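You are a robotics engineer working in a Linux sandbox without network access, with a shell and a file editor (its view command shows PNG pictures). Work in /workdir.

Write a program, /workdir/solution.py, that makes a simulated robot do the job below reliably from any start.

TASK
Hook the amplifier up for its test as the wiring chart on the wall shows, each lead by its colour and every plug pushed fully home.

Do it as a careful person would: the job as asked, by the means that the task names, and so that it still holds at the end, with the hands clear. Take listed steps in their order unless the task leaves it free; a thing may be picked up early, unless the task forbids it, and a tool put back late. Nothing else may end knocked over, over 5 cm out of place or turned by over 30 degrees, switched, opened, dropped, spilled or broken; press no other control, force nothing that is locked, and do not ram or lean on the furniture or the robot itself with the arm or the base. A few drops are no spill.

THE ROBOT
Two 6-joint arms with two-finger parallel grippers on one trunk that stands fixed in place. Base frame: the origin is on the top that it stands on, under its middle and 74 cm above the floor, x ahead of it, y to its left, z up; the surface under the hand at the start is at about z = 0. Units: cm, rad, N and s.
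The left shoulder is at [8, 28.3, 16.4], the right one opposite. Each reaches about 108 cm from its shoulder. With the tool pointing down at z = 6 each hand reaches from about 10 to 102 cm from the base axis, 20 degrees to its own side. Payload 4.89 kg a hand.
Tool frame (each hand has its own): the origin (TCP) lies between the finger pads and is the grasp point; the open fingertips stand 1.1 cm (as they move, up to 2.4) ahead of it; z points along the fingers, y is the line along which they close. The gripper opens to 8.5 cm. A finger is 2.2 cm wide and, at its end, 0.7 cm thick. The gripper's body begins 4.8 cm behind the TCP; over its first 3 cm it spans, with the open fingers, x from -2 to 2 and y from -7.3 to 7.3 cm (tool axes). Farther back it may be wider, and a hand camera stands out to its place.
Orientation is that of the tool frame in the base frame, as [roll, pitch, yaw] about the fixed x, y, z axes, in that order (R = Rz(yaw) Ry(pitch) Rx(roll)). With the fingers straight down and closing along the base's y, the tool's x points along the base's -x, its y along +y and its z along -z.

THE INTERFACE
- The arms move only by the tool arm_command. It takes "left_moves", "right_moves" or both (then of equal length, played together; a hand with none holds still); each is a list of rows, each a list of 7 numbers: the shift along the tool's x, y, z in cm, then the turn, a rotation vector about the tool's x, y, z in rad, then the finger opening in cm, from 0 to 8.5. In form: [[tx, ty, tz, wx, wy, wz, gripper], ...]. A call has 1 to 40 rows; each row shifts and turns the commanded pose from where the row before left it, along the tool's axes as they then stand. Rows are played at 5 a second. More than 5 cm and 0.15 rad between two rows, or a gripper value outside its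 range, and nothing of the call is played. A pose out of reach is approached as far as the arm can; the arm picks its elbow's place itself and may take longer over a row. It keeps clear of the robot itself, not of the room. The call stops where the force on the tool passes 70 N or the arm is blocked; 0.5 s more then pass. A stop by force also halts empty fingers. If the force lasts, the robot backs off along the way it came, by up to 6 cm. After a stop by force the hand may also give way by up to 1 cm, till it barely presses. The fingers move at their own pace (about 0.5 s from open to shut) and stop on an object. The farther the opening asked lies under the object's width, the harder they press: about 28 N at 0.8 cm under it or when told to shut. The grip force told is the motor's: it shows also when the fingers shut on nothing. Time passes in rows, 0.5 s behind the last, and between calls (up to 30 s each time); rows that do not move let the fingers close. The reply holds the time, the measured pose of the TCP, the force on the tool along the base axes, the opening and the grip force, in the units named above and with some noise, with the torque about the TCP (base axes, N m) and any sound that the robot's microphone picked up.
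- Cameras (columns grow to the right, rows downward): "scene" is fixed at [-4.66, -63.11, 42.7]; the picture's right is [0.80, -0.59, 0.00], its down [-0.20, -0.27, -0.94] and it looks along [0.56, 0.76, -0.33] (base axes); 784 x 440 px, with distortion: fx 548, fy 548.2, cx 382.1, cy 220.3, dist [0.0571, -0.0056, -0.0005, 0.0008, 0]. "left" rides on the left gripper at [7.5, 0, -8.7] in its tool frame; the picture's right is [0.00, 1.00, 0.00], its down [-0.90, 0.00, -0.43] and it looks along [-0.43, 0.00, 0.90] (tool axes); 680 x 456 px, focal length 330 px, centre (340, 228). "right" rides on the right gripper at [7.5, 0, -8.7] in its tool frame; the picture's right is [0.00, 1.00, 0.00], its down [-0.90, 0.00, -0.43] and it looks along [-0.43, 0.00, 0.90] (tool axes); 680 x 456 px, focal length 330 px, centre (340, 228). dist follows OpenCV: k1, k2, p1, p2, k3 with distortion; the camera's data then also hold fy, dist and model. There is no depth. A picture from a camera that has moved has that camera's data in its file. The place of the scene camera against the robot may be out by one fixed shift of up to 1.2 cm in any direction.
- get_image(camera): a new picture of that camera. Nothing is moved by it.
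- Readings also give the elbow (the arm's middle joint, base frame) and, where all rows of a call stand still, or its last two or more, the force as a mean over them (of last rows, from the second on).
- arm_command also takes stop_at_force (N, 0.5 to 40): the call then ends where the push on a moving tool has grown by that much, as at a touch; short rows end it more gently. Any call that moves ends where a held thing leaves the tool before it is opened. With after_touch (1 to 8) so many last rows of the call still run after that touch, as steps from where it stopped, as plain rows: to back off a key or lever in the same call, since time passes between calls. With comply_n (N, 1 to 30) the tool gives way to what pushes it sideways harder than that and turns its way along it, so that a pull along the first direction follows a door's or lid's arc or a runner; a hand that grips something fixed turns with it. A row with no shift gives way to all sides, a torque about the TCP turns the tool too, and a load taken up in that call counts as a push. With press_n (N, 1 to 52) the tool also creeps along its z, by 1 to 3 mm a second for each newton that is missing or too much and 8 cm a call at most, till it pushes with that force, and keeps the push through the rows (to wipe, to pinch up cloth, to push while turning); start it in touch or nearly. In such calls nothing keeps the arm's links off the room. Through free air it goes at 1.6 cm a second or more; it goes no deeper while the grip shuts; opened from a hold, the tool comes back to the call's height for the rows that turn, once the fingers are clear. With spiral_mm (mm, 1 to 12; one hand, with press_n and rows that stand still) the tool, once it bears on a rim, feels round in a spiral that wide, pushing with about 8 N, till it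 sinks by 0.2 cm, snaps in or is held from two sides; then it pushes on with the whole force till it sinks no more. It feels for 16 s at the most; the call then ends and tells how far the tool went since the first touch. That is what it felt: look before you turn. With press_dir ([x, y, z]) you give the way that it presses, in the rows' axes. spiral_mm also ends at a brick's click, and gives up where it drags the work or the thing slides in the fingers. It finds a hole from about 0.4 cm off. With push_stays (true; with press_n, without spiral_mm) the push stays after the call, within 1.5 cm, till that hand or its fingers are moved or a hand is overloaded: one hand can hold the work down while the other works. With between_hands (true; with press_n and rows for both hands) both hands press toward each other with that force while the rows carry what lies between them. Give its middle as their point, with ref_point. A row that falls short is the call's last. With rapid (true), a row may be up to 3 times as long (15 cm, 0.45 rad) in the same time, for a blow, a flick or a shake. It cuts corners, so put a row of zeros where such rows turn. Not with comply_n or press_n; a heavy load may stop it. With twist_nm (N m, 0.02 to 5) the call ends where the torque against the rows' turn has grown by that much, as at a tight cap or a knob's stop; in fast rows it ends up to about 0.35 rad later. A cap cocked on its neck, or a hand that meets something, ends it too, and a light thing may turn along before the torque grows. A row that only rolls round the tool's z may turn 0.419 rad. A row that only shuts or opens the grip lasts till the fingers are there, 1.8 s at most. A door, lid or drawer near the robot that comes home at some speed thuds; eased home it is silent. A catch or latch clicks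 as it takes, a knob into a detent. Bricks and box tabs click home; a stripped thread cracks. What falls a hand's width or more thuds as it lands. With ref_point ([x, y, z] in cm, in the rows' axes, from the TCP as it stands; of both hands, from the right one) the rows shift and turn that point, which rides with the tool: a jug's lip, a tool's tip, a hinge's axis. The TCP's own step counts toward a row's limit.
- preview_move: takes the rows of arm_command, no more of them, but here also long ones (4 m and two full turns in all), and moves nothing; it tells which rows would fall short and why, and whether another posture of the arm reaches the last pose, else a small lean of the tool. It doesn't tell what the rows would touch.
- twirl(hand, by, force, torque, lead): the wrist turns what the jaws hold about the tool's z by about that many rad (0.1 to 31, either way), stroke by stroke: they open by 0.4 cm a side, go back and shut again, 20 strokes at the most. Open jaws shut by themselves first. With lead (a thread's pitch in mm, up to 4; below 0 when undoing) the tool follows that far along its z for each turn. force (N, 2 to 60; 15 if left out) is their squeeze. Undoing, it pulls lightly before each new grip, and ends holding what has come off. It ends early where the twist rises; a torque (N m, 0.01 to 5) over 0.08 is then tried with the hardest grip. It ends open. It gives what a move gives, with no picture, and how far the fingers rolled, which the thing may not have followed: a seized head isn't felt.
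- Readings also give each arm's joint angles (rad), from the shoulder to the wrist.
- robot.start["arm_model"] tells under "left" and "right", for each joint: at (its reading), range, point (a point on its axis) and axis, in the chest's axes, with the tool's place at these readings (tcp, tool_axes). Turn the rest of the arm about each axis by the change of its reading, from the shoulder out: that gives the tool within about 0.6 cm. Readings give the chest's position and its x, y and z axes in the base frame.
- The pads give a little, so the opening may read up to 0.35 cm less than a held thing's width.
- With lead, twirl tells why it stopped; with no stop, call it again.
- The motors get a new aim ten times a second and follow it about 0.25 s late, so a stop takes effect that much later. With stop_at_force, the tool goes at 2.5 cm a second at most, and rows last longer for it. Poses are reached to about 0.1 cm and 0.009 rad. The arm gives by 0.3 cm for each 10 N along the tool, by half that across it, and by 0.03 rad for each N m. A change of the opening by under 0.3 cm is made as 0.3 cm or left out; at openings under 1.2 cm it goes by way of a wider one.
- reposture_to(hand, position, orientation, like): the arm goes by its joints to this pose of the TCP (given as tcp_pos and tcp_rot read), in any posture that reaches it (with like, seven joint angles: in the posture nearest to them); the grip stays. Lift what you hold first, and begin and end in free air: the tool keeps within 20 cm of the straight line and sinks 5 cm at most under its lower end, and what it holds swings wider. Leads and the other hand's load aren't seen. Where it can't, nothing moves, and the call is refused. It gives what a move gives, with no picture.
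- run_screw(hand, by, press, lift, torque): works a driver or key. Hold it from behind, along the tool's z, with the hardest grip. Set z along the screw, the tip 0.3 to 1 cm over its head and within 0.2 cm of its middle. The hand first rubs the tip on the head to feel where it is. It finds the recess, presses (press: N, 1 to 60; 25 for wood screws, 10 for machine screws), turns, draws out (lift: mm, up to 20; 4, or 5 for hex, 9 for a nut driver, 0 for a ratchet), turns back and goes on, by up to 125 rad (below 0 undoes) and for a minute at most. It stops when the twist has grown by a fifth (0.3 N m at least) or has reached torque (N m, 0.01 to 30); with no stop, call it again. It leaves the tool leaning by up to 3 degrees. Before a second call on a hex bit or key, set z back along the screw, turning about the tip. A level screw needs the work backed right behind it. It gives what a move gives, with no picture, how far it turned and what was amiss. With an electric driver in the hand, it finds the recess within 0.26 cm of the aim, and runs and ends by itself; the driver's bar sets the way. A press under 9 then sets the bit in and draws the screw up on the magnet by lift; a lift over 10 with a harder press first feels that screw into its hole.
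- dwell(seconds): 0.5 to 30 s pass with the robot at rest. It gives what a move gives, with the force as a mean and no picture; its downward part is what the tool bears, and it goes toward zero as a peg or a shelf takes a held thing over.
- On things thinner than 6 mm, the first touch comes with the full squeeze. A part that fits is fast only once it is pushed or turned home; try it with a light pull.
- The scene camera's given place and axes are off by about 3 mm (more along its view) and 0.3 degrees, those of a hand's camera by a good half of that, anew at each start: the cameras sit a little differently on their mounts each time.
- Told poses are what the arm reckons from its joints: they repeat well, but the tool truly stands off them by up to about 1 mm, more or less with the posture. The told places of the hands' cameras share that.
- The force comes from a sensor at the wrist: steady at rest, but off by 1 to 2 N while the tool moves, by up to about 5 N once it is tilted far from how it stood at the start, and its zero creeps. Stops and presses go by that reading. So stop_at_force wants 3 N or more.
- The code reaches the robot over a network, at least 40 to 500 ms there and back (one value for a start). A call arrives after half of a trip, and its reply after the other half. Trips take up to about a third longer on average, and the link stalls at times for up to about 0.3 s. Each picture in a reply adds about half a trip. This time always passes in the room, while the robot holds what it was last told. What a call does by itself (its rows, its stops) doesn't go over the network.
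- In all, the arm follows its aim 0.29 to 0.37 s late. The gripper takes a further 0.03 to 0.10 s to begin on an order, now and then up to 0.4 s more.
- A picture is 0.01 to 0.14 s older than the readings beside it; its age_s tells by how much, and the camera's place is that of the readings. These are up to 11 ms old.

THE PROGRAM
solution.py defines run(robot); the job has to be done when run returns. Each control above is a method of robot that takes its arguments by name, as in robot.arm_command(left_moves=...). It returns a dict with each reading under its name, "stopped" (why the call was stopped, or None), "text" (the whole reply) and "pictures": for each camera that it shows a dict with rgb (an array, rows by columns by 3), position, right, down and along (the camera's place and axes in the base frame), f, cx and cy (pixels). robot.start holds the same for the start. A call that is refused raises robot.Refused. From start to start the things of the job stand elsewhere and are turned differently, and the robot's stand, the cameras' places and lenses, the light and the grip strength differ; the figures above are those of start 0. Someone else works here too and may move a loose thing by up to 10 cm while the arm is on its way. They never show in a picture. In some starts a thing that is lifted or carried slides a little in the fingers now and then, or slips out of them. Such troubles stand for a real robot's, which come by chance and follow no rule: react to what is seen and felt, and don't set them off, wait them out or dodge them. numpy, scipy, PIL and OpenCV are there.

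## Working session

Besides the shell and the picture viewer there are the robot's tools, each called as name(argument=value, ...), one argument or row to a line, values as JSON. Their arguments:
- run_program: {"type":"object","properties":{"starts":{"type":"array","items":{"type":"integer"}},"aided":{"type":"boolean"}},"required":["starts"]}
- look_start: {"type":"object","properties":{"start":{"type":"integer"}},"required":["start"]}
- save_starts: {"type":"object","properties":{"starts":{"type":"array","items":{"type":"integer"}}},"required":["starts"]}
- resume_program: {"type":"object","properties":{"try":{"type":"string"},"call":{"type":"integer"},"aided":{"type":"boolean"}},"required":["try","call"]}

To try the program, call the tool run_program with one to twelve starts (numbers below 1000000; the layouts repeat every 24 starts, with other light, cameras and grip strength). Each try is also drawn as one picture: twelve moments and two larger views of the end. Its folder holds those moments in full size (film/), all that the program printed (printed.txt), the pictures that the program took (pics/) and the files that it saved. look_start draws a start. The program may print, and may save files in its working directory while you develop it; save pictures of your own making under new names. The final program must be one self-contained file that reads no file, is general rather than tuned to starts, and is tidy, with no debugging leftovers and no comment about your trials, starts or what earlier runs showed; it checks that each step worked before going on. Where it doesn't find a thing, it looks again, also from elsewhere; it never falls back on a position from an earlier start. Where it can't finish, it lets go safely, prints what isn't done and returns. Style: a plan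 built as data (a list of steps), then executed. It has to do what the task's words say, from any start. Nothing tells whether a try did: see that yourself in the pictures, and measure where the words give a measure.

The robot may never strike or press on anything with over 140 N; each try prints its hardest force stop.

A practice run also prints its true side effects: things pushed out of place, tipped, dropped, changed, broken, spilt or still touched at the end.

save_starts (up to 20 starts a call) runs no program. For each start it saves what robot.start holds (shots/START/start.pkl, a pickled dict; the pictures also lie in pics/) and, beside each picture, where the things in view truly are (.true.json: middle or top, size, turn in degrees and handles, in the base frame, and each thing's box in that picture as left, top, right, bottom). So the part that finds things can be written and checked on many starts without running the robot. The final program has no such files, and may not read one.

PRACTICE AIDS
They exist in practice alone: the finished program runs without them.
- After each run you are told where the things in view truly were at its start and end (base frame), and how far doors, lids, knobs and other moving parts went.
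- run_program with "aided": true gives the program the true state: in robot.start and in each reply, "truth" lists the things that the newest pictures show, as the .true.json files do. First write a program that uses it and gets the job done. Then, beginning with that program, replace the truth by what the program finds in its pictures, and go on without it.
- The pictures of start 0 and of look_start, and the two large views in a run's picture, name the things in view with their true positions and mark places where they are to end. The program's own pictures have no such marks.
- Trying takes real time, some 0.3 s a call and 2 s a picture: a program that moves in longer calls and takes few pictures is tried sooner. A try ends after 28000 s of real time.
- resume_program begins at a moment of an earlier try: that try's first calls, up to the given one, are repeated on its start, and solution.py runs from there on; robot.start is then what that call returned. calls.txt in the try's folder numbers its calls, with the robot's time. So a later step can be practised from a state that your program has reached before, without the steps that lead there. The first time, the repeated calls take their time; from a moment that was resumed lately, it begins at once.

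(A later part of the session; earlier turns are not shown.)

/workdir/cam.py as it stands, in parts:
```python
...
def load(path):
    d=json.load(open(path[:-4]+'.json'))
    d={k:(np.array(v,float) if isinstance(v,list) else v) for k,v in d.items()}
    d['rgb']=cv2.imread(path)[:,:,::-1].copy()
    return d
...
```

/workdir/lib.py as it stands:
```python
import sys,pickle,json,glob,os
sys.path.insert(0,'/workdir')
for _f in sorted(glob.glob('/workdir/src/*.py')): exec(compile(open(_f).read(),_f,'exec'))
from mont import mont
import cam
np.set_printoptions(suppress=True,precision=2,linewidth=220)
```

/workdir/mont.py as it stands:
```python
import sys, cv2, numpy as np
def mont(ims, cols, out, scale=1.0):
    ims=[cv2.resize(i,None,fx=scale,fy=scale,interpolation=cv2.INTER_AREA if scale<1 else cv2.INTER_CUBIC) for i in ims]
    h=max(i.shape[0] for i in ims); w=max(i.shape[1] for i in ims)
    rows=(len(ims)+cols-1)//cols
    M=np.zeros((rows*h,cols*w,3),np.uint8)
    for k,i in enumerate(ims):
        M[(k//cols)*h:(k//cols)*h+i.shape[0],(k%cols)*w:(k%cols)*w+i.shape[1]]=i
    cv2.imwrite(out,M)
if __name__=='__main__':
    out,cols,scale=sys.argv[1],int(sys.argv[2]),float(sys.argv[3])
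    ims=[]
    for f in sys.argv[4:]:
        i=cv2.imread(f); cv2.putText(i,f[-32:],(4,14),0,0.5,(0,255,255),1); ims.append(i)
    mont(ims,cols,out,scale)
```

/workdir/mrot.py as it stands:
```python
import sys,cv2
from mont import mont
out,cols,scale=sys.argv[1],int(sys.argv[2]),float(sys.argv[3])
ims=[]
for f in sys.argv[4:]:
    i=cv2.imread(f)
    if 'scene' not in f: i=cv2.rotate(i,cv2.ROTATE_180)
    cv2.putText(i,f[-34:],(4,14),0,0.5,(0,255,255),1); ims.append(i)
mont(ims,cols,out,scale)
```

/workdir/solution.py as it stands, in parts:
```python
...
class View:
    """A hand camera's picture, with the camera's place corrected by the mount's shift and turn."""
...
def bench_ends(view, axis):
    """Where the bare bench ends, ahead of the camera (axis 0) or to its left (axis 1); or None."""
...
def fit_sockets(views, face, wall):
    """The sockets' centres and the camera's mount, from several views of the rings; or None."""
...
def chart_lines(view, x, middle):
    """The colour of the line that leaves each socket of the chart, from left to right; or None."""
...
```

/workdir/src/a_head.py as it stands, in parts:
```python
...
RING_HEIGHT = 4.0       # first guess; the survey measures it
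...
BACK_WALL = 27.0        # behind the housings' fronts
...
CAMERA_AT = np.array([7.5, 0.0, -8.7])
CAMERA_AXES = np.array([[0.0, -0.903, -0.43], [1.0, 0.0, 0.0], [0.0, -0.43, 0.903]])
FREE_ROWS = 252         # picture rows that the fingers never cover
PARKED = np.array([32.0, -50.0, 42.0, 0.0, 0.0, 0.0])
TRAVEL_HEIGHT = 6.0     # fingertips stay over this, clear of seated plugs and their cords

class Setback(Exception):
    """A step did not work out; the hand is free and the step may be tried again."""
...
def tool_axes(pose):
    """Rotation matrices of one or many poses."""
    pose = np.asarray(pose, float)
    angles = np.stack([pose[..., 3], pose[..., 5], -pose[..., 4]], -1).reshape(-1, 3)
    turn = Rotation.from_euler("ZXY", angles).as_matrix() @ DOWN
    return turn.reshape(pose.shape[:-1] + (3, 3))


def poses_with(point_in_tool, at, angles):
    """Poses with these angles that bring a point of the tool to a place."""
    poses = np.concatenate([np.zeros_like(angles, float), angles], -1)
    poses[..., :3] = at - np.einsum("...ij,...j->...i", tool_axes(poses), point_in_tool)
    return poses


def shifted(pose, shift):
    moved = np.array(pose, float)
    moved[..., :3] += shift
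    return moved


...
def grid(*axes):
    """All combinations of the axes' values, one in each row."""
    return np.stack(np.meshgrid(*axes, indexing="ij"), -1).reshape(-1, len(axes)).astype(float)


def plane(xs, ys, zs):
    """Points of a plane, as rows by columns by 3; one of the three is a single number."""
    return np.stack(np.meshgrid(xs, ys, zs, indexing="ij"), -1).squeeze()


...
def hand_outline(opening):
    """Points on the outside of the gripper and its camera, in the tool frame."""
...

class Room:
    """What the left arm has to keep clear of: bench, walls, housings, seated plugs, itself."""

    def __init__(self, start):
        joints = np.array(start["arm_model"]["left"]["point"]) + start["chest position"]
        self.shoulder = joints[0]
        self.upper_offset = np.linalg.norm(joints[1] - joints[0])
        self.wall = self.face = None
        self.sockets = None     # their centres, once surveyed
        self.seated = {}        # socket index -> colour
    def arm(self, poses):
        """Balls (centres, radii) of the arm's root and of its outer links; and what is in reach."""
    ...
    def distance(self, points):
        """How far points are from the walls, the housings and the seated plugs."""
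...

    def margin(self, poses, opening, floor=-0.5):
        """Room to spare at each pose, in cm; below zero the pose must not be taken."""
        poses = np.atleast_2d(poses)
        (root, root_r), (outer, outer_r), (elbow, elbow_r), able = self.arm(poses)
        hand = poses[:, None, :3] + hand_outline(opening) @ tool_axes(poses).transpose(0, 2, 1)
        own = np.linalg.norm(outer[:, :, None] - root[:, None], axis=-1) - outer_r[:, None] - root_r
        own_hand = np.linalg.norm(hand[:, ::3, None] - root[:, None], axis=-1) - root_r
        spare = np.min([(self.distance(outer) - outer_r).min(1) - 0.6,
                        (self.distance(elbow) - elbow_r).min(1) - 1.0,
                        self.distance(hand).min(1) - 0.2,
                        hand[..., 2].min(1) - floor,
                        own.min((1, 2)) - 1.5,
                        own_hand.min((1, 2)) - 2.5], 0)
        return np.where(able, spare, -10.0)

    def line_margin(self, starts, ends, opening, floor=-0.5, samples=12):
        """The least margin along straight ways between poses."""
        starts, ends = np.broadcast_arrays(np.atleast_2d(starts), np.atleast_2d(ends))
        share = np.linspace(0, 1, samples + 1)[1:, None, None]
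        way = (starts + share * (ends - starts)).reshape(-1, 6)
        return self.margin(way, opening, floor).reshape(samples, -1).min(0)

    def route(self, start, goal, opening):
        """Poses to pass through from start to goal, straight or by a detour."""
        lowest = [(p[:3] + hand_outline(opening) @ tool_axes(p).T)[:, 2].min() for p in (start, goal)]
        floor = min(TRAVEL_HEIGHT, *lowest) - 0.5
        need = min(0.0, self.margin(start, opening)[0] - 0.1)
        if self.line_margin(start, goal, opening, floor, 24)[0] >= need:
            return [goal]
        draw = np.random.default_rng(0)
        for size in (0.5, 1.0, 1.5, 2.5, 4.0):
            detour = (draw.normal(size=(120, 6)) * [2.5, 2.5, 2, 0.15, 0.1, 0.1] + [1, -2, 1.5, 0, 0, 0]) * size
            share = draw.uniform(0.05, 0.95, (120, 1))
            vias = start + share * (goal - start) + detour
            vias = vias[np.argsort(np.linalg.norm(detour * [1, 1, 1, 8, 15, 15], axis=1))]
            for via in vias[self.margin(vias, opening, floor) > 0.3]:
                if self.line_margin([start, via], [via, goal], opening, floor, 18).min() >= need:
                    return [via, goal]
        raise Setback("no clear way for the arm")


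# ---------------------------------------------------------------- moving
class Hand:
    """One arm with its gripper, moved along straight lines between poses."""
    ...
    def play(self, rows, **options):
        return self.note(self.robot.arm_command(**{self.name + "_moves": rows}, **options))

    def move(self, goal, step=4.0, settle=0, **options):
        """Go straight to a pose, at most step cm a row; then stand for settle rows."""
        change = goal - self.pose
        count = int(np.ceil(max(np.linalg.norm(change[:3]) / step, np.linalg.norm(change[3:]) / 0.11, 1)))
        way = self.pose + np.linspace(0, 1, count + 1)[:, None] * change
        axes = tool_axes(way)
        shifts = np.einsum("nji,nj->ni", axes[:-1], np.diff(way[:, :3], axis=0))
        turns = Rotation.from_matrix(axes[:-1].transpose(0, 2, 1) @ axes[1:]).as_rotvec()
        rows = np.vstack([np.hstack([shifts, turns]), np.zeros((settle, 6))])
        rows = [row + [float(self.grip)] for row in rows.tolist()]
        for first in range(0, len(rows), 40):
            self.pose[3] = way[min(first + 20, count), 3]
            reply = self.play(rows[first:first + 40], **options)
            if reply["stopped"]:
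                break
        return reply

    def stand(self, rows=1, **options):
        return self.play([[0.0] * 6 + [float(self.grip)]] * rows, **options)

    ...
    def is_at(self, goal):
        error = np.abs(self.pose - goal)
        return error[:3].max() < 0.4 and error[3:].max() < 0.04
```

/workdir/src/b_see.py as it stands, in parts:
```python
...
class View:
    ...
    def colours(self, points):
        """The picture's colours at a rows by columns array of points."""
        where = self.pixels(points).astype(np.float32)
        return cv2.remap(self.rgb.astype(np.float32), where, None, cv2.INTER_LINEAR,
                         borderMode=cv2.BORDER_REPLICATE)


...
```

```bash
cd /workdir; python - <<'E'
s=open('src/a_head.py').read()
s=s.replace("PARKED = np.array([32.0, -50.0, 42.0, 0.0, 0.0, 0.0])","PARKED = np.array([[40.0, -40.0, 40.0, -0.4, 0.0, 0.0], [27.0, -80.0, 38.0, -1.0, 0.0, 0.0]])")
old=s[s.index("    def margin(self"):s.index("    def line_margin")]
new='''    def margin(self, poses, opening, floor=-0.5):
        """Room to spare at each pose: below 0 it must not be taken, from 1 on it is ample."""
        poses = np.atleast_2d(poses)
        (root, root_r), (outer, outer_r), (elbow, elbow_r), able = self.arm(poses)
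        hand = hand_points(poses, opening)
        own = np.linalg.norm(outer[:, :, None] - root[:, None], axis=-1) - outer_r[:, None] - root_r
        own_hand = np.linalg.norm(hand[:, ::3, None] - root[:, None], axis=-1) - root_r
        spare = np.min([(self.distance(outer) - outer_r).min(1) - 0.6,
                        (self.distance(elbow) - elbow_r).min(1) - 1.0,
                        (self.distance(hand).min(1) - 0.2) / 0.4,
                        (own.min((1, 2)) - 1.2) / 2.0,
                        (own_hand.min((1, 2)) - 1.5) / 3.5], 0)
        return np.where(able & (hand[..., 2].min(1) >= floor), spare, -10.0)

'''
s=s.replace(old,new)
s=s.replace('''class Room:
''','''def hand_points(poses, opening):
    """The gripper's outline at each pose."""
    return poses[..., None, :3] + hand_outline(opening) @ np.swapaxes(tool_axes(poses), -1, -2)


class Room:
''')
s=s.replace("""        lowest = [(p[:3] + hand_outline(opening) @ tool_axes(p).T)[:, 2].min() for p in (start, goal)]
        floor = min(TRAVEL_HEIGHT, *lowest) - 0.5
        need = min(0.0, self.margin(start, opening)[0] - 0.1)
        if self.line_margin(start, goal, opening, floor, 24)[0] >= need:
            return [goal]
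""","""        ends = np.array([start, goal])
        floor = min(TRAVEL_HEIGHT, hand_points(ends, opening)[..., 2].min()) - 0.5
        need = min(0.7, self.margin(ends, opening).min() - 0.15)
        if self.line_margin(start, goal, opening, floor, 24)[0] >= need:
            yield [goal]
""")
s=s.replace("""> 0.3]:
                if self.line_margin([start, via], [via, goal], opening, floor, 18).min() >= need:
                    return [via, goal]
        raise Setback("no clear way for the arm")
""","""> 1]:
                if self.line_margin([start, via], [via, goal], opening, floor, 18).min() >= need:
                    yield [via, goal]
                    break
""")
s=s.replace('''    def route(self, start, goal, opening):
        """Poses to pass through from start to goal, straight or by a detour."""''','''    def routes(self, start, goal, opening):
        """Ways from start to goal as lists of poses: the straight one, then ever wider detours."""''')
old=s[s.index("    def move(self, goal"):s.index("    def stand(")]
new='''    def rows(self, way):
        """The command rows that lead from each pose of a way to the next."""
        axes = tool_axes(way)
        shifts = np.einsum("nji,nj->ni", axes[:-1], np.diff(way[:, :3], axis=0))
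        turns = Rotation.from_matrix(axes[:-1].transpose(0, 2, 1) @ axes[1:]).as_rotvec()
        return [row + [float(self.grip)] for row in np.hstack([shifts, turns]).tolist()]

    def way(self, goals, step, turn=0.11):
        """Poses from here straight through the goals, at most step cm and turn rad apart."""
        way = [self.pose]
        for goal in np.atleast_2d(goals):
            change = goal - way[-1]
            count = int(max(np.linalg.norm(change[:3]) / step, np.linalg.norm(change[3:]) / turn)) + 1
            way += list(way[-1] + np.linspace(0, 1, count + 1)[1:, None] * change)
        return np.array(way)

    def can_reach(self, goals):
        rows = self.rows(self.way(goals, 15.0, 0.5))
        return "fall short" not in self.robot.preview_move(**{self.name + "_moves": rows})["text"]

    def move(self, goals, step=4.0, **options):
        """Go straight through one or more poses, till the end or a stop."""
        way = self.way(goals, step)
        for first in range(0, len(way) - 1, 40):
            part = way[first:first + 41]
            self.pose = part[len(part) // 2]
            reply = self.play(self.rows(part), **options)
            if reply["stopped"]:
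                break
        return reply

'''
s=s.replace(old,new)
open('src/a_head.py','w').write(s)
E
cat > src/d_job.py <<'E'


# ---------------------------------------------------------------- the job

class Job:
    """What is known of the bench, and the steps that the plan is made of."""

    def __init__(self, robot):
        self.robot = robot
        self.hand = Hand(robot, "left")
        self.room = Room(robot.start)
        self.mount = np.zeros(6)
        self.chart = None       # the lead's colour for each socket

    def travel(self, goal, **options):
        """Go to a pose through free air."""
        hand = self.hand
        for route in self.room.routes(hand.pose, goal, hand.opening):
            if hand.can_reach(route):
                reply = hand.move(route, **options)
                if reply["stopped"] or not hand.is_at(goal):
                    raise Setback("the arm was held up on its way")
                return
        raise Setback("no clear way for the arm")

    def picture(self):
        return View(self.robot.get_image(camera="left")["pictures"]["left"], self.mount)

    def look_at(self, target, angles, distance):
        """A picture of the target from about this distance, with about these tool angles."""
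        choices = grid(np.arange(-0.6, 0.7, 0.3), np.arange(-0.45, 0.31, 0.15), np.arange(-0.15, 0.7, 0.15),
                       [0, 4, 8], [-0.5, -0.25, 0, 0.25, 0.5])
        choices = choices[np.argsort(choices ** 2 @ [1, 6, 6, 0.01, 3.5])]
        aim = np.column_stack([choices[:, 4], np.full(len(choices), -0.33), np.ones(len(choices))])
        aim *= ((distance + choices[:, 3]) / np.linalg.norm(aim, axis=1))[:, None]
        poses = poses_with(CAMERA_AT + aim @ CAMERA_AXES.T, target, angles + choices[:, :3])
        for batch in np.array_split(poses, 20):
            for pose in batch[self.room.margin(batch, self.hand.opening, TRAVEL_HEIGHT + 1) > 1][:2]:
                try:
                    self.travel(pose)
                    return self.picture()
                except Setback:
                    continue
        raise Setback("no place to look from")

    def park(self):
        right = Hand(self.robot, "right")
        right.move(PARKED)
        if not right.is_at(PARKED[-1]):
            raise Setback("the right arm is not out of the way")

    def find_bench(self):
        """Find the side wall and the housings' fronts, from up where the hand starts."""
        view = self.picture()
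        face, edge = bench_ends(view, 0), bench_ends(view, 1)
        if face is None or edge is None:
            self.hand.move(shifted(self.hand.pose, [0, -4, 2]))
            raise Setback("the ends of the bench are not in sight")
        self.room.face, self.room.wall = face + 0.2, edge + 0.8

    def survey(self):
        """Find the sockets, and with them how the camera sits on the hand."""
        room = self.room
        views = [self.look_at([room.face, room.wall - aside, RING_HEIGHT], angles, distance)
                 for aside, *angles, distance in SURVEY]
        self.views = views
        found = fit_sockets(views, room.face, room.wall)
        if found is None:
            raise Setback("the sockets were not all found")
        room.sockets, self.mount = found
        room.face = room.sockets[:, 0].mean()

    def read_chart(self):
        room = self.room
        x, middle = room.face + BACK_WALL, room.sockets[:, 1].mean() - 3
        view = self.look_at([x, middle, 30.0], [0.0, 1.25, 0.0], 36)
        self.views.append(view)
        self.chart = chart_lines(view, x, middle)
        if self.chart is None:
            raise Setback("the chart could not be read")
E
python - <<'E'
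s=open('/workdir/src/a_head.py').read()
s=s.replace('''TRAVEL_HEIGHT = 6.0 ''','''# Views of the sockets: how far from the wall to aim, the tool's heading, tilt and roll, the distance.
SURVEY = [(14, 0.5, 0.45, 0.0, 27), (22, 0.0, 0.3, 0.35, 24), (34, -0.4, 0.55, 0.0, 26),
          (44, 0.5, 0.7, -0.2, 24), (56, 0.0, 0.35, 0.0, 22), (70, -0.5, 0.65, 0.1, 24),
          (68, 0.4, 0.5, 0.0, 28)]
TRAVEL_HEIGHT = 6.0 ''')
open('/workdir/src/a_head.py','w').write(s)
E
cat > /tmp/exp.py <<'E'


def run(robot):
    import pickle, time
    out={}
    job=Job(robot)
    orig=robot.get_image
    log=[]
    class R:
        def __getattr__(s,k): return getattr(robot,k)
        def get_image(s,camera):
            r=orig(camera=camera); log.append((r['pictures'][camera],r.get('truth'))); return r
    job.robot=R()
    right=Hand(robot,'right')
    right.move(PARKED[0]); right.move(np.array([36,-48,40,-1.4,0.7,0])); robot.get_image(camera='right')
    right.move(PARKED[1]); print('right',right.pose); robot.get_image(camera='scene')
    for f in (job.find_bench,job.survey,job.read_chart):
        t=time.time()
        try: f()
        except Setback as e: print('setback',e)
        print(f.__name__,round(time.time()-t,1),job.hand.pose.round(2))
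    print(job.room.face,job.room.wall,job.mount.round(4),job.chart)
    if job.room.sockets is not None: print((job.room.sockets-[0,job.room.wall,0]).round(2).T)
    for w in (72,60,47,34,23,11):
        try: job.look_at([job.room.face-11,job.room.wall-w,0.6],[0,-0.1,0],25)
        except Setback as e: print('setback',e)
        print(w,job.hand.pose.round(2))
    pickle.dump(dict(log=log,mount=job.mount,sockets=job.room.sockets,face=job.room.face,wall=job.room.wall),open('data.pkl','wb'))
E
cat src/*.py /tmp/exp.py > solution.py; python -c "import solution"
```

```text
(no output)
```

run_program(
  starts=[0],
  aided=true,
)

```text
start 0: the program ran to its end; ended at 39 s after 48 calls; force stops 0; side effects: none; picture: runs/007_start0/film.png
truly, at the start (base frame, cm): blue patch lead middle [21.3, 30.9, 0.3]; blue plug middle [33.3, 33.2, 0.8], turned 89.0 degrees; blue plug middle [33.2, 28.4, 0.8], turned 89.0 degrees; white patch lead middle [30.3, 39.3, 0.3]; white plug middle [38.2, 47.3, 0.6], turned 127.0 degrees; white plug middle [41.1, 43.4, 0.6], turned 127.0 degrees; red patch lead middle [28.9, 3.6, 0.3]; red plug middle [38.0, 10.4, 0.6], turned 115.0 degrees; red plug middle [40.0, 6.1, 0.6], turned 115.0 degrees; black patch lead middle [30.7, 21.6, 0.3]; black plug middle [41.6, 24.2, 0.6], turned 91.0 degrees; black plug middle [41.6, 19.4, 0.6], turned 91.0 degrees; yellow patch lead middle [25.2, -23.1, 0.3]; yellow plug middle [35.1, -17.3, 0.6], turned 108.0 degrees; yellow plug middle [36.6, -21.8, 0.6], turned 108.0 degrees; green patch lead middle [29.7, -6.9, 0.3]
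truly, at the end (base frame, cm): blue patch lead middle [21.3, 30.9, 0.3]; blue plug middle [33.3, 33.2, 0.8], turned 89.0 degrees; blue plug middle [33.2, 28.4, 0.8], turned 89.0 degrees; white patch lead middle [30.3, 39.3, 0.3]; white plug middle [38.2, 47.3, 0.6], turned 127.0 degrees; white plug middle [41.1, 43.4, 0.6], turned 127.0 degrees; red patch lead middle [28.9, 3.6, 0.3]; red plug middle [38.0, 10.4, 0.6], turned 115.0 degrees; red plug middle [40.0, 6.1, 0.6], turned 115.0 degrees; black patch lead middle [30.7, 21.6, 0.3]; black plug middle [41.6, 24.2, 0.6], turned 91.0 degrees; black plug middle [41.6, 19.4, 0.6], turned 91.0 degrees; green patch lead middle [29.7, -6.9, 0.3]; supply leaflet middle [65.0, -72.5, 22.1], turned -90.0 degrees
right [ 2.70400000e+01 -8.00300000e+01  3.80300000e+01 -9.96594432e-01
 -3.00000053e-03  5.92650923e-04]
find_bench 0.3 [44.59 34.14 27.85 -0.   -0.   -0.  ]
survey 12.9 [ 4.240e+01 -1.529e+01  2.260e+01  4.000e-01  5.000e-01 -1.000e-02]
read_chart 2.3 [49.63 11.48 41.45 -0.    1.25 -0.  ]
47.39277542093783 54.83999999999988 [-0.2322  0.0058 -0.0914  0.002   0.0005 -0.0019] ('blue', 'white', 'red', 'blue', 'white', 'red', 'black', 'yellow', 'green', 'black', 'yellow', 'green')
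[[ 47.43  47.42  47.41  47.41  47.4   47.4   47.39  47.39  47.38  47.37
   47.37  47.36]
 [ -7.28 -15.68 -20.68 -27.48 -32.29 -37.1  -41.9  -46.7  -51.49 -58.9
  -67.9  -77.3 ]
 [  3.91   3.91   3.91   3.91   3.91   3.91   3.91   3.91   3.91   3.91
    3.91   3.91]]
72 [ 4.252e+01 -1.716e+01  1.610e+01  1.000e-02 -9.000e-02  0.000e+00]
60 [42.5  -5.05 16.17 -0.   -0.1   0.  ]
47 [42.39  7.77 16.19 -0.   -0.1   0.  ]
34 [42.38 20.86 16.22 -0.   -0.1   0.  ]
23 [42.36 31.82 16.15 -0.   -0.1  -0.  ]
11 [42.41 35.91 14.55  0.   -0.1   0.15]
```

```bash
cd /workdir; ls runs/007_start0/pics; python mrot.py v/t.png 3 0.7 $(ls runs/007_start0/pics/*.png | sed -n '4,18p')
```

```text
000_left.json
000_left.png
000_right.json
000_right.png
000_scene.json
000_scene.png
004_right.json
004_right.png
006_scene.json
006_scene.png
007_left.json
007_left.png
010_left.json
010_left.png
013_left.json
013_left.png
017_left.json
017_left.png
020_left.json
020_left.png
023_left.json
023_left.png
027_left.json
027_left.png
030_left.json
030_left.png
034_left.json
034_left.png
037_left.json
037_left.png
041_left.json
041_left.png
044_left.json
044_left.png
047_left.json
047_left.png
050_left.json
050_left.png
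054_left.json
054_left.png
```

View /workdir/v/t.png

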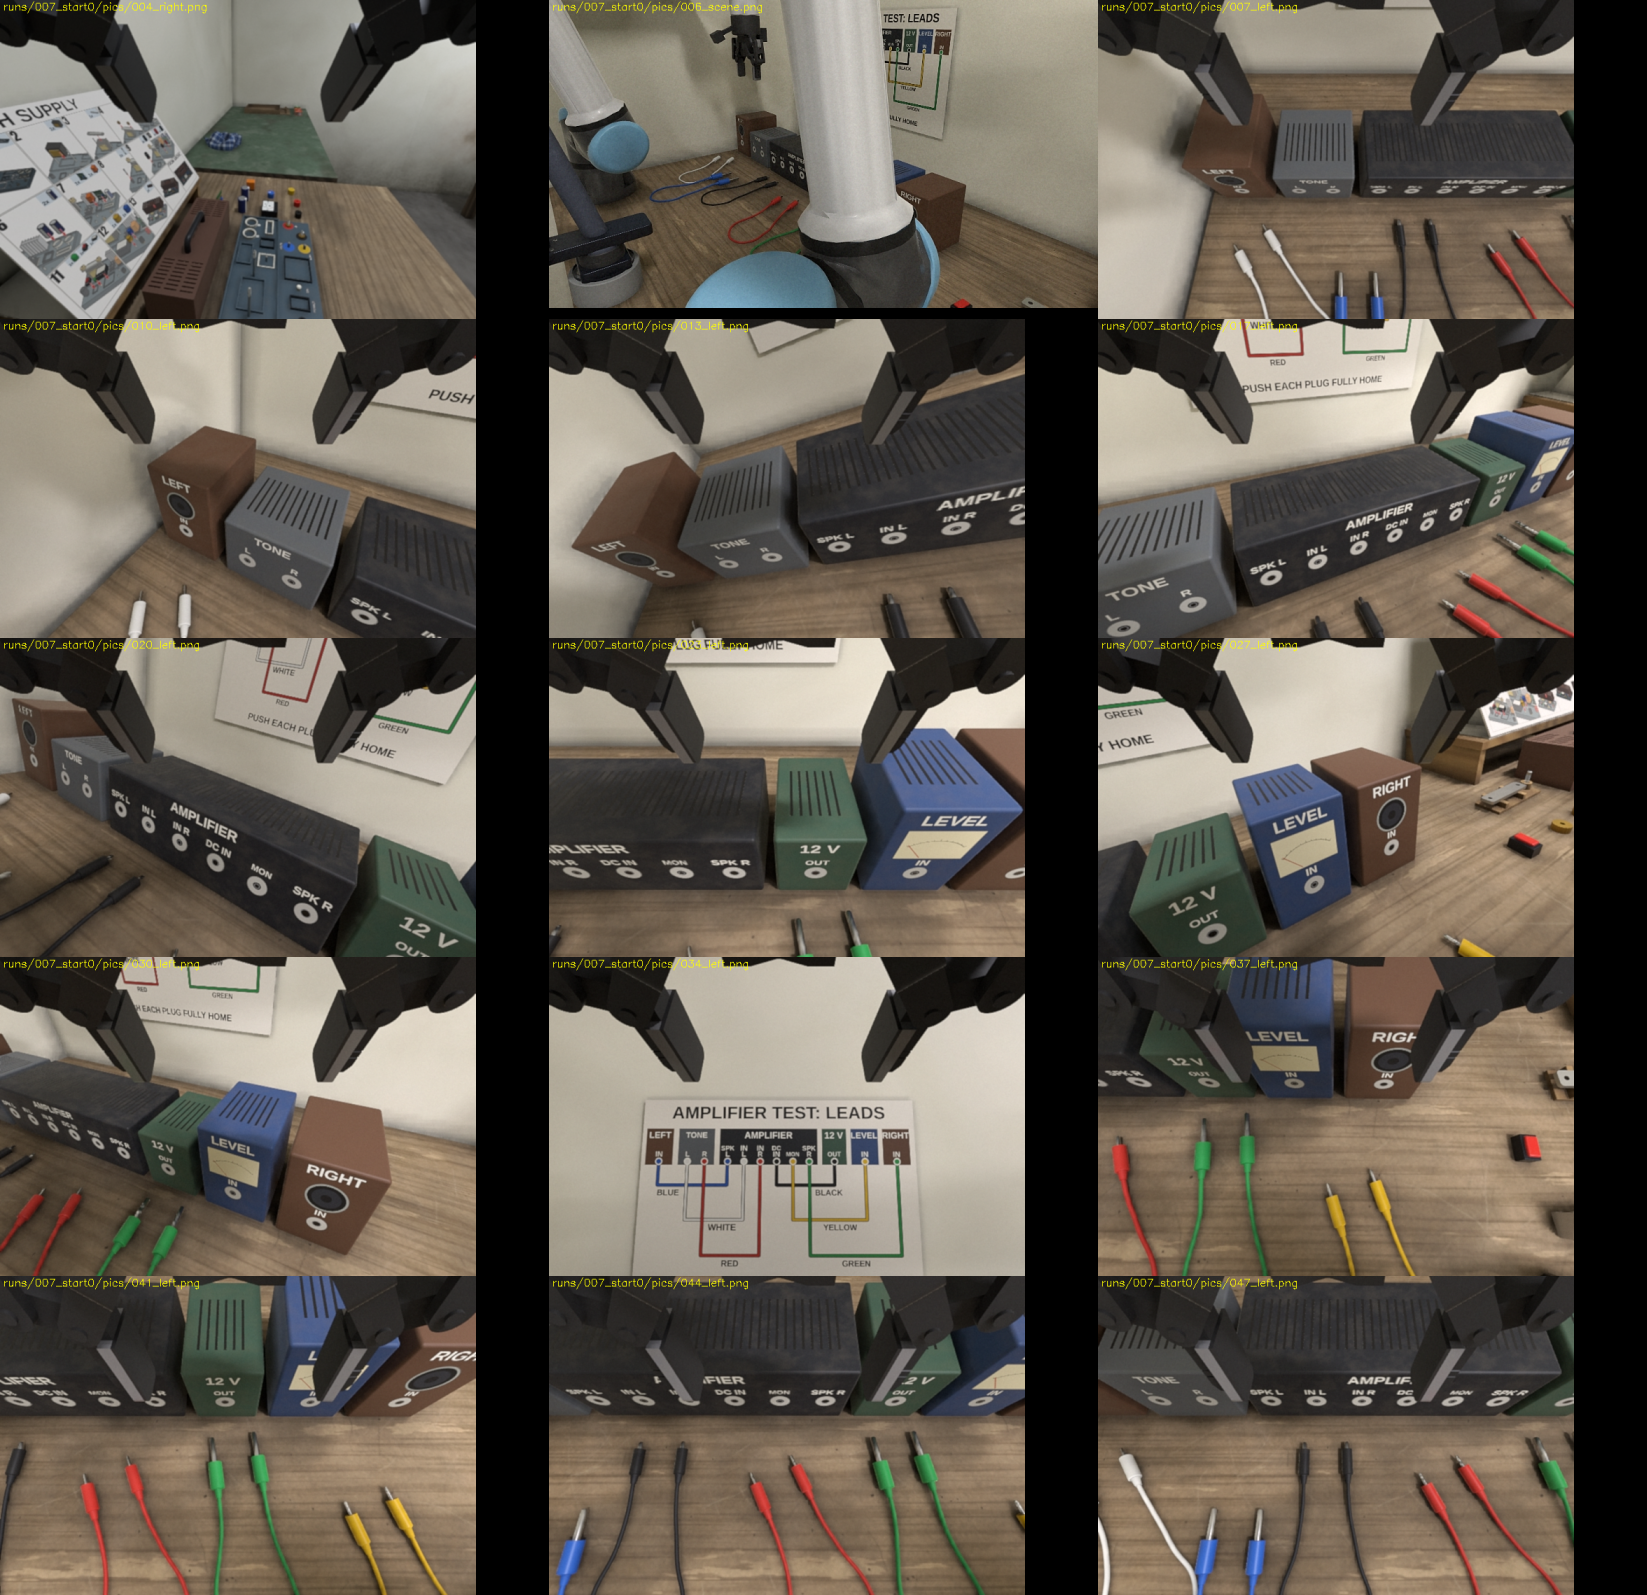

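View /workdir/runs/007_start0/film.png

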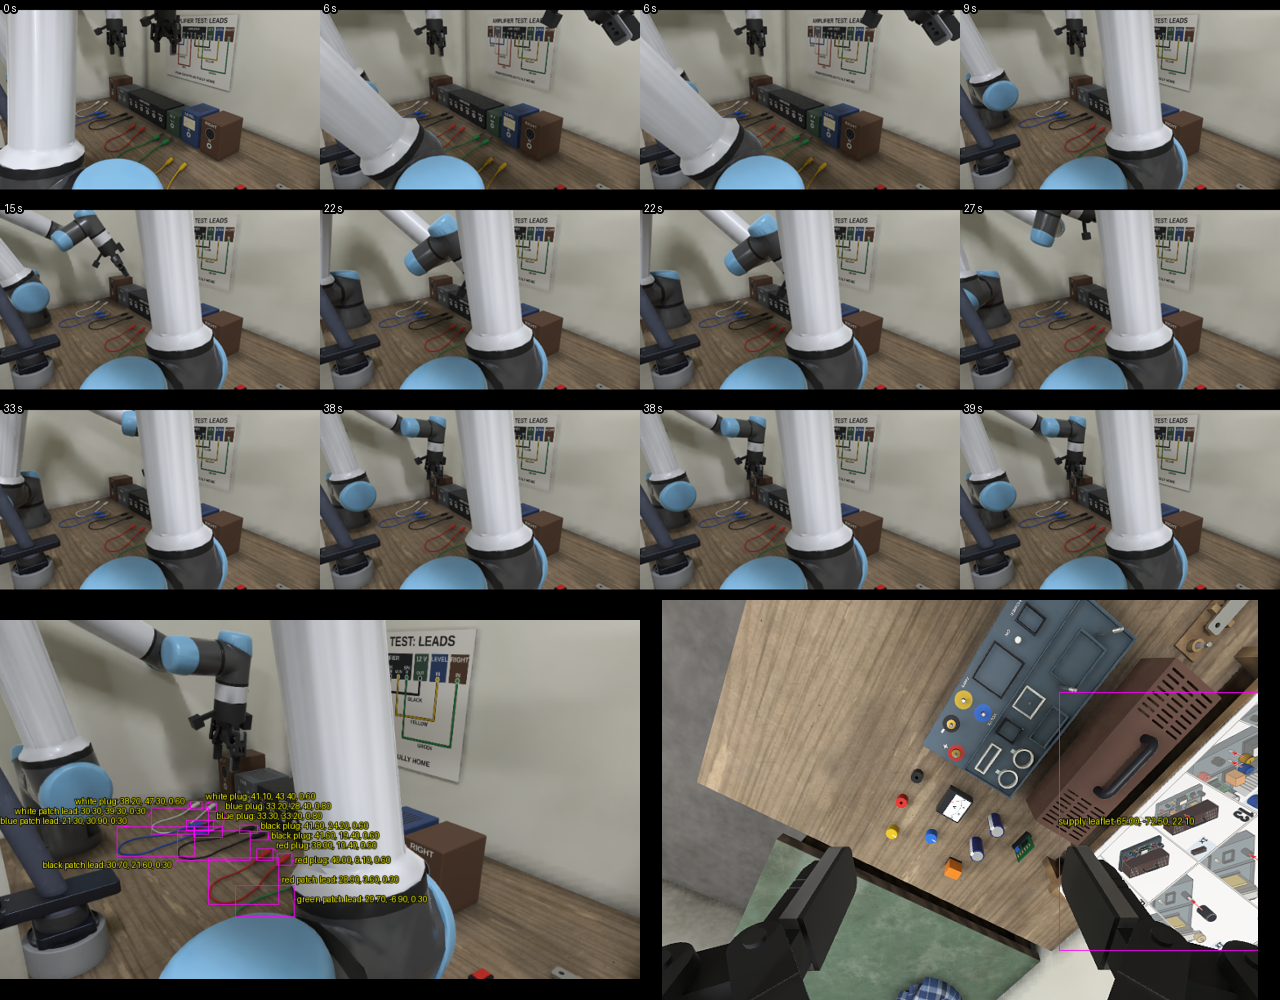

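```bash
cd /workdir; python - <<'E'
s=open('/tmp/exp.py').read()
a=s.index("    right=Hand(robot,'right')"); b=s.index("    for f in (")
s=s[:a]+"    np.set_printoptions(suppress=True,precision=2,linewidth=200)\n"+s[b:].replace("(job.find_bench,","(job.park,job.find_bench,")
s=s.replace("        print(f.__name__,round(time.time()-t,1),job.hand.pose.round(2))\n","").replace("        print(w,job.hand.pose.round(2))\n","")
s=s.replace("print(job.room.face,job.room.wall,job.mount.round(4),job.chart)","print(np.array([job.room.face,job.room.wall]),job.mount*[1,1,1,100,100,100],job.chart and ''.join(c[0]+c[-1] for c in job.chart))")
s=s.replace("print((job.room.sockets-[0,job.room.wall,0]).round(2).T)","print(job.room.sockets[[0,-1]].ravel(),np.diff(job.room.sockets[:,1]))")
open('/tmp/exp.py','w').write(s)
E
cat src/*.py /tmp/exp.py > solution.py; python -c "import solution"
```

```text
(no output)
```

run_program(
  starts=[3,5,7,8,13,19],
  aided=true,
)

```text
start 3: the program ran to its end; ended at 36 s after 44 calls; force stops 0; side effects: none; picture: runs/008_start3/film.png
truly, at the start (base frame, cm): blue patch lead middle [23.9, 37.9, 0.4]; blue plug middle [35.1, 33.8, 0.8], turned 57.0 degrees; blue plug middle [32.9, 29.2, 0.8], turned 54.0 degrees; white patch lead middle [25.2, 38.3, 0.4]; white plug middle [35.2, 43.9, 0.6], turned 105.0 degrees; white plug middle [36.5, 39.2, 0.6], turned 106.0 degrees; red patch lead middle [31.1, 15.3, 0.3]; red plug middle [42.2, 12.4, 0.6], turned 63.0 degrees; red plug middle [40.0, 8.1, 0.6], turned 63.0 degrees; black patch lead middle [30.5, 27.7, 0.4]; black plug middle [41.1, 24.3, 0.6], turned 60.0 degrees; black plug middle [38.8, 20.1, 0.6], turned 60.0 degrees; yellow patch lead middle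 [29.9, -12.9, 0.3]; yellow plug middle [41.1, -11.1, 0.6], turned 87.0 degrees; yellow plug middle [40.9, -15.9, 0.6], turned 87.0 degrees; green patch lead middle [19.6, 1.5, 0.3]
truly, at the end (base frame, cm): blue patch lead middle [23.9, 37.9, 0.4]; blue plug middle [35.1, 33.8, 0.8], turned 57.0 degrees; blue plug middle [32.9, 29.2, 0.8], turned 54.0 degrees; white patch lead middle [25.2, 38.3, 0.4]; white plug middle [35.2, 43.9, 0.6], turned 105.0 degrees; white plug middle [36.5, 39.2, 0.6], turned 106.0 degrees; red patch lead middle [31.1, 15.3, 0.3]; black patch lead middle [30.5, 27.7, 0.4]; black plug middle [41.1, 24.3, 0.6], turned 60.0 degrees; black plug middle [38.8, 20.1, 0.6], turned 60.0 degrees; green plug middle [31.7, -0.4, 0.8], turned 70.0 degrees; supply leaflet middle [65.0, -72.5, 22.1], turned -90.0 degrees
[47.29 54.89] [ 0.17 -0.07  0.23  0.29 -0.22 -0.15] bewerdbewerdbkywgnbkywgn
[ 47.27  47.83   3.92  47.31 -22.18   3.92] [-8.43 -4.99 -6.8  -4.8  -4.81 -4.8  -4.8  -4.8  -7.4  -9.   -9.38]

start 5: the program ran to its end; ended at 51 s after 44 calls; force stops 0; side effects: none; picture: runs/008_start5/film.png
truly, at the start (base frame, cm): blue patch lead middle [24.6, 37.1, 0.3]; blue plug middle [36.3, 39.9, 0.8], turned 96.0 degrees; blue plug middle [36.7, 35.2, 0.8], turned 92.0 degrees; white patch lead middle [24.5, 44.1, 0.4]; white plug middle [36.0, 49.3, 0.6], turned 107.0 degrees; white plug middle [34.7, 43.7, 0.6], turned 103.0 degrees; red patch lead middle [21.8, 3.9, 0.3]; red plug middle [32.8, 6.9, 0.6], turned 93.0 degrees; red plug middle [33.1, 2.1, 0.6], turned 93.0 degrees; black patch lead middle [23.4, 18.8, 0.3]; black plug middle [34.5, 20.1, 0.6], turned 84.0 degrees; black plug middle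 [34.1, 15.4, 0.6], turned 84.0 degrees; yellow patch lead middle [15.4, -8.7, 0.4]; yellow plug middle [26.4, -11.1, 0.6], turned 67.0 degrees; yellow plug middle [24.7, -15.8, 0.6], turned 64.0 degrees; green patch lead middle [23.2, -5.3, 0.3]
truly, at the end (base frame, cm): blue patch lead middle [24.6, 37.1, 0.3]; blue plug middle [36.3, 39.9, 0.8], turned 96.0 degrees; blue plug middle [36.7, 35.2, 0.8], turned 92.0 degrees; white patch lead middle [24.5, 44.1, 0.4]; white plug middle [36.0, 49.3, 0.6], turned 107.0 degrees; white plug middle [34.7, 43.7, 0.6], turned 103.0 degrees; red patch lead middle [21.8, 3.9, 0.3]; red plug middle [32.8, 6.9, 0.6], turned 93.0 degrees; red plug middle [33.1, 2.1, 0.6], turned 93.0 degrees; black patch lead middle [23.4, 18.8, 0.3]; black plug middle [34.5, 20.1, 0.6], turned 84.0 degrees; black plug middle [34.1, 15.4, 0.6], turned 84.0 degrees; yellow plug middle [26.4, -11.1, 0.6], turned 67.0 degrees; yellow plug middle [24.7, -15.8, 0.6], turned 64.0 degrees; green patch lead middle [23.2, -5.3, 0.3]; green plug middle [35.1, -2.5, 0.8], turned 92.0 degrees
[42.22 54.94] [ 0.12  0.06  0.02 -0.08 -0.12 -0.19] bewerdbewerdbkywgnbkywgn
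[ 42.17  47.87   3.88  42.27 -22.09   3.88] [-8.4  -5.01 -6.79 -4.78 -4.8  -4.8  -4.8  -4.79 -7.41 -8.99 -9.4 ]

start 7: the program ran to its end; ended at 51 s after 44 calls; force stops 0; side effects: none; picture: runs/008_start7/film.png
truly, at the start (base frame, cm): blue patch lead middle [28.8, 55.3, 0.8]; blue plug middle [40.6, 52.0, 0.8], turned 62.0 degrees; blue plug middle [38.3, 47.8, 0.8], turned 62.0 degrees; white patch lead middle [19.3, 56.8, 0.3]; white plug middle [30.3, 59.6, 0.6], turned 92.0 degrees; white plug middle [30.5, 54.8, 0.6], turned 92.0 degrees; red patch lead middle [28.9, 23.2, 0.3]; red plug middle [39.2, 28.2, 0.6], turned 104.0 degrees; red plug middle [40.3, 23.5, 0.6], turned 104.0 degrees; black patch lead middle [29.3, 39.6, 0.3]; black plug middle [40.5, 39.7, 0.6], turned 78.0 degrees; black plug middle [39.5, 35.0, 0.6], turned 78.0 degrees; yellow patch lead middle [18.3, 4.4, 0.4]; yellow plug middle [29.6, 4.2, 0.6], turned 78.0 degrees; yellow plug middle [28.7, -0.4, 0.6], turned 76.0 degrees; green patch lead middle [26.8, 8.8, 0.3]
truly, at the end (base frame, cm): blue patch lead middle [28.8, 55.3, 0.8]; blue plug middle [40.6, 52.0, 0.8], turned 62.0 degrees; blue plug middle [38.3, 47.8, 0.8], turned 62.0 degrees; white patch lead middle [19.3, 56.8, 0.3]; white plug middle [30.3, 59.6, 0.6], turned 92.0 degrees; white plug middle [30.5, 54.8, 0.6], turned 92.0 degrees; red patch lead middle [28.9, 23.2, 0.3]; red plug middle [39.2, 28.2, 0.6], turned 104.0 degrees; black patch lead middle [29.3, 39.6, 0.3]; black plug middle [40.5, 39.7, 0.6], turned 78.0 degrees; black plug middle [39.5, 35.0, 0.6], turned 78.0 degrees; yellow patch lead middle [18.3, 4.4, 0.4]; green patch lead middle [26.8, 8.8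, 0.3]
[47.42 69.52] [ 0.04  0.07 -0.01  0.12  0.19 -0.07] bewerdbewerdbkywgnbkywgn
[47.42 62.58  3.98 47.42 -7.35  3.98] [-8.39 -4.99 -6.79 -4.8  -4.8  -4.81 -4.8  -4.8  -7.39 -8.99 -9.38]

start 8: the program ran to its end; ended at 43 s after 44 calls; force stops 0; side effects: none; picture: runs/008_start8/film.png
truly, at the start (base frame, cm): blue patch lead middle [29.2, 31.2, 0.5]; blue plug middle [41.1, 34.3, 0.8], turned 99.0 degrees; blue plug middle [41.1, 29.4, 0.7], turned 90.0 degrees; white patch lead middle [26.9, 33.8, 0.4]; white plug middle [35.9, 42.2, 0.6], turned 125.0 degrees; white plug middle [37.3, 36.4, 0.6], turned 119.0 degrees; red patch lead middle [24.5, 12.3, 0.3]; red plug middle [35.9, 11.4, 0.6], turned 73.0 degrees; red plug middle [34.5, 6.8, 0.6], turned 73.0 degrees; black patch lead middle [30.3, 24.3, 0.3]; black plug middle [41.3, 22.4, 0.6], turned 70.0 degrees; black plug middle [39.5, 18.1, 0.6], turned 68.0 degrees; yellow patch lead middle [21.7, -15.1, 0.3]; yellow plug middle [32.3, -10.9, 0.6], turned 100.0 degrees; yellow plug middle [33.1, -15.6, 0.6], turned 100.0 degrees; green patch lead middle [26.9, -4.5, 0.3]
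truly, at the end (base frame, cm): blue patch lead middle [29.2, 31.2, 0.5]; blue plug middle [41.1, 34.3, 0.8], turned 99.0 degrees; blue plug middle [41.1, 29.4, 0.7], turned 90.0 degrees; white patch lead middle [26.9, 33.8, 0.4]; white plug middle [35.9, 42.2, 0.6], turned 125.0 degrees; white plug middle [37.3, 36.4, 0.6], turned 119.0 degrees; red patch lead middle [24.5, 12.3, 0.3]; black patch lead middle [30.3, 24.3, 0.3]; black plug middle [41.3, 22.4, 0.6], turned 70.0 degrees; black plug middle [39.5, 18.1, 0.6], turned 68.0 degrees; supply leaflet middle [65.0, -72.5, 22.1], turned -90.0 degrees
setback the chart could not be read
[47.53 54.93] [ 0.08 -0.04 -0.18 -0.17 -0.27 -0.4 ] None
[ 47.56  47.72   4.01  47.49 -22.36   4.01] [-8.42 -5.01 -6.81 -4.82 -4.81 -4.8  -4.81 -4.8  -7.39 -9.01 -9.4 ]

start 13: the program ran to its end; ended at 36 s after 44 calls; force stops 0; side effects: none; picture: runs/008_start13/film.png
truly, at the start (base frame, cm): blue patch lead middle [23.8, 41.5, 0.3]; blue plug middle [34.9, 46.5, 0.8], turned 103.0 degrees; blue plug middle [36.0, 41.8, 0.8], turned 103.0 degrees; white patch lead middle [25.3, 54.0, 0.3]; white plug middle [36.2, 57.5, 0.6], turned 96.0 degrees; white plug middle [36.6, 52.7, 0.6], turned 96.0 degrees; red patch lead middle [18.5, 20.2, 0.3]; red plug middle [29.3, 23.8, 0.6], turned 97.0 degrees; red plug middle [29.9, 19.0, 0.6], turned 97.0 degrees; black patch lead middle [25.5, 27.4, 0.3]; black plug middle [35.2, 31.2, 0.6], turned 113.0 degrees; black plug middle [37.1, 26.9, 0.6], turned 113.0 degrees; yellow patch lead middle [16.8, -3.1, 0.3]; yellow plug middle [28.2, -2.4, 0.6], turned 81.0 degrees; yellow plug middle [27.5, -7.1, 0.6], turned 81.0 degrees; green patch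 lead middle [18.6, 5.0, 0.3]
truly, at the end (base frame, cm): blue patch lead middle [23.8, 41.5, 0.3]; blue plug middle [34.9, 46.5, 0.8], turned 103.0 degrees; blue plug middle [36.0, 41.8, 0.8], turned 103.0 degrees; white patch lead middle [25.3, 54.0, 0.3]; white plug middle [36.2, 57.5, 0.6], turned 96.0 degrees; white plug middle [36.6, 52.7, 0.6], turned 96.0 degrees; red patch lead middle [18.5, 20.2, 0.3]; red plug middle [29.3, 23.8, 0.6], turned 97.0 degrees; black patch lead middle [25.5, 27.4, 0.3]; black plug middle [35.2, 31.2, 0.6], turned 113.0 degrees; black plug middle [37.1, 26.9, 0.6], turned 113.0 degrees; yellow patch lead middle [16.8, -3.1, 0.3]; green patch lead middle [18.6, 5.0, 0.3]; supply leaflet middle [60.0, -62.5, 22.1], turned -90.0 degrees
setback the chart could not be read
[42.24 64.47] [-0.09 -0.13  0.06  0.23  0.64  0.27] None
[ 42.23  57.71   3.9   42.26 -12.3    3.9 ] [-8.41 -5.01 -6.79 -4.81 -4.8  -4.8  -4.8  -4.8  -7.38 -9.01 -9.39]

start 19: the program ran to its end; ended at 48 s after 44 calls; force stops 0; side effects: none; picture: runs/008_start19/film.png
truly, at the start (base frame, cm): blue patch lead middle [27.0, 31.4, 0.6]; blue plug middle [33.4, 40.6, 0.8], turned 126.0 degrees; blue plug middle [39.3, 36.9, 0.7], turned 122.0 degrees; white patch lead middle [25.4, 50.7, 0.3]; white plug middle [36.7, 52.2, 0.6], turned 85.0 degrees; white plug middle [36.3, 47.4, 0.6], turned 85.0 degrees; red patch lead middle [27.4, 7.6, 0.3]; red plug middle [37.6, 12.7, 0.6], turned 104.0 degrees; red plug middle [38.8, 8.1, 0.6], turned 104.0 degrees; black patch lead middle [26.8, 28.5, 0.3]; black plug middle [37.5, 24.7, 0.6], turned 57.0 degrees; black plug middle [34.6, 20.7, 0.6], turned 58.0 degrees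; yellow patch lead middle [30.6, -15.1, 0.3]; yellow plug middle [40.9, -10.2, 0.6], turned 103.0 degrees; yellow plug middle [42.0, -14.9, 0.6], turned 103.0 degrees; green patch lead middle [26.1, -4.6, 0.3]
truly, at the end (base frame, cm): blue patch lead middle [27.0, 31.4, 0.6]; blue plug middle [33.4, 40.6, 0.8], turned 126.0 degrees; blue plug middle [39.3, 36.9, 0.7], turned 122.0 degrees; white patch lead middle [25.4, 50.7, 0.3]; white plug middle [36.7, 52.2, 0.6], turned 85.0 degrees; white plug middle [36.3, 47.4, 0.6], turned 85.0 degrees; red patch lead middle [27.4, 7.6, 0.3]; red plug middle [37.6, 12.7, 0.6], turned 104.0 degrees; black patch lead middle [26.8, 28.5, 0.3]; black plug middle [37.5, 24.7, 0.6], turned 57.0 degrees; black plug middle [34.6, 20.7, 0.6], turned 58.0 degrees; supply leaflet middle [65.0, -67.5, 22.1], turned -90.0 degrees
[47.29 59.88] [-0.13  0.05 -0.04 -0.23  0.14  0.25] bewerdbewerdbkywgnbkywgn
[ 47.29  52.8    3.85  47.28 -17.13   3.85] [-8.4  -4.99 -6.79 -4.78 -4.8  -4.8  -4.8  -4.79 -7.4  -8.99 -9.38]
```

```bash
cd /workdir; cat > /tmp/ch.py <<'E'
exec(open("/workdir/lib.py").read())
ims=[]
for f in sorted(glob.glob('runs/*/data.pkl')):
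    d=pickle.load(open(f,'rb')); 
    pic=[p for p,t in d['log'] if abs(p['along'][2])<0.3 and p['along'][0]>0.9][0]
    view=View(pic,d['mount']); x=d['face']+BACK_WALL; middle=d['sockets'][:,1].mean()-3
    r=chart_lines(view,x,middle); print(f,r and ''.join(c[0]+c[-1] for c in r))
    points = plane(x, np.arange(middle + 30, middle - 30, -0.1), np.arange(46, 20, -0.1))
    ims.append(view.colours(points).transpose(1,0,2)[...,::-1].astype(np.uint8))
mont(ims,2,'v/t.png',1.2)
E
python /tmp/ch.py
```

```text
runs/007_start0/data.pkl bewerdbewerdbkywgnbkywgn
runs/008_start13/data.pkl None
runs/008_start19/data.pkl bewerdbewerdbkywgnbkywgn
runs/008_start3/data.pkl bewerdbewerdbkywgnbkywgn
runs/008_start5/data.pkl bewerdbewerdbkywgnbkywgn
runs/008_start7/data.pkl bewerdbewerdbkywgnbkywgn
runs/008_start8/data.pkl None
```

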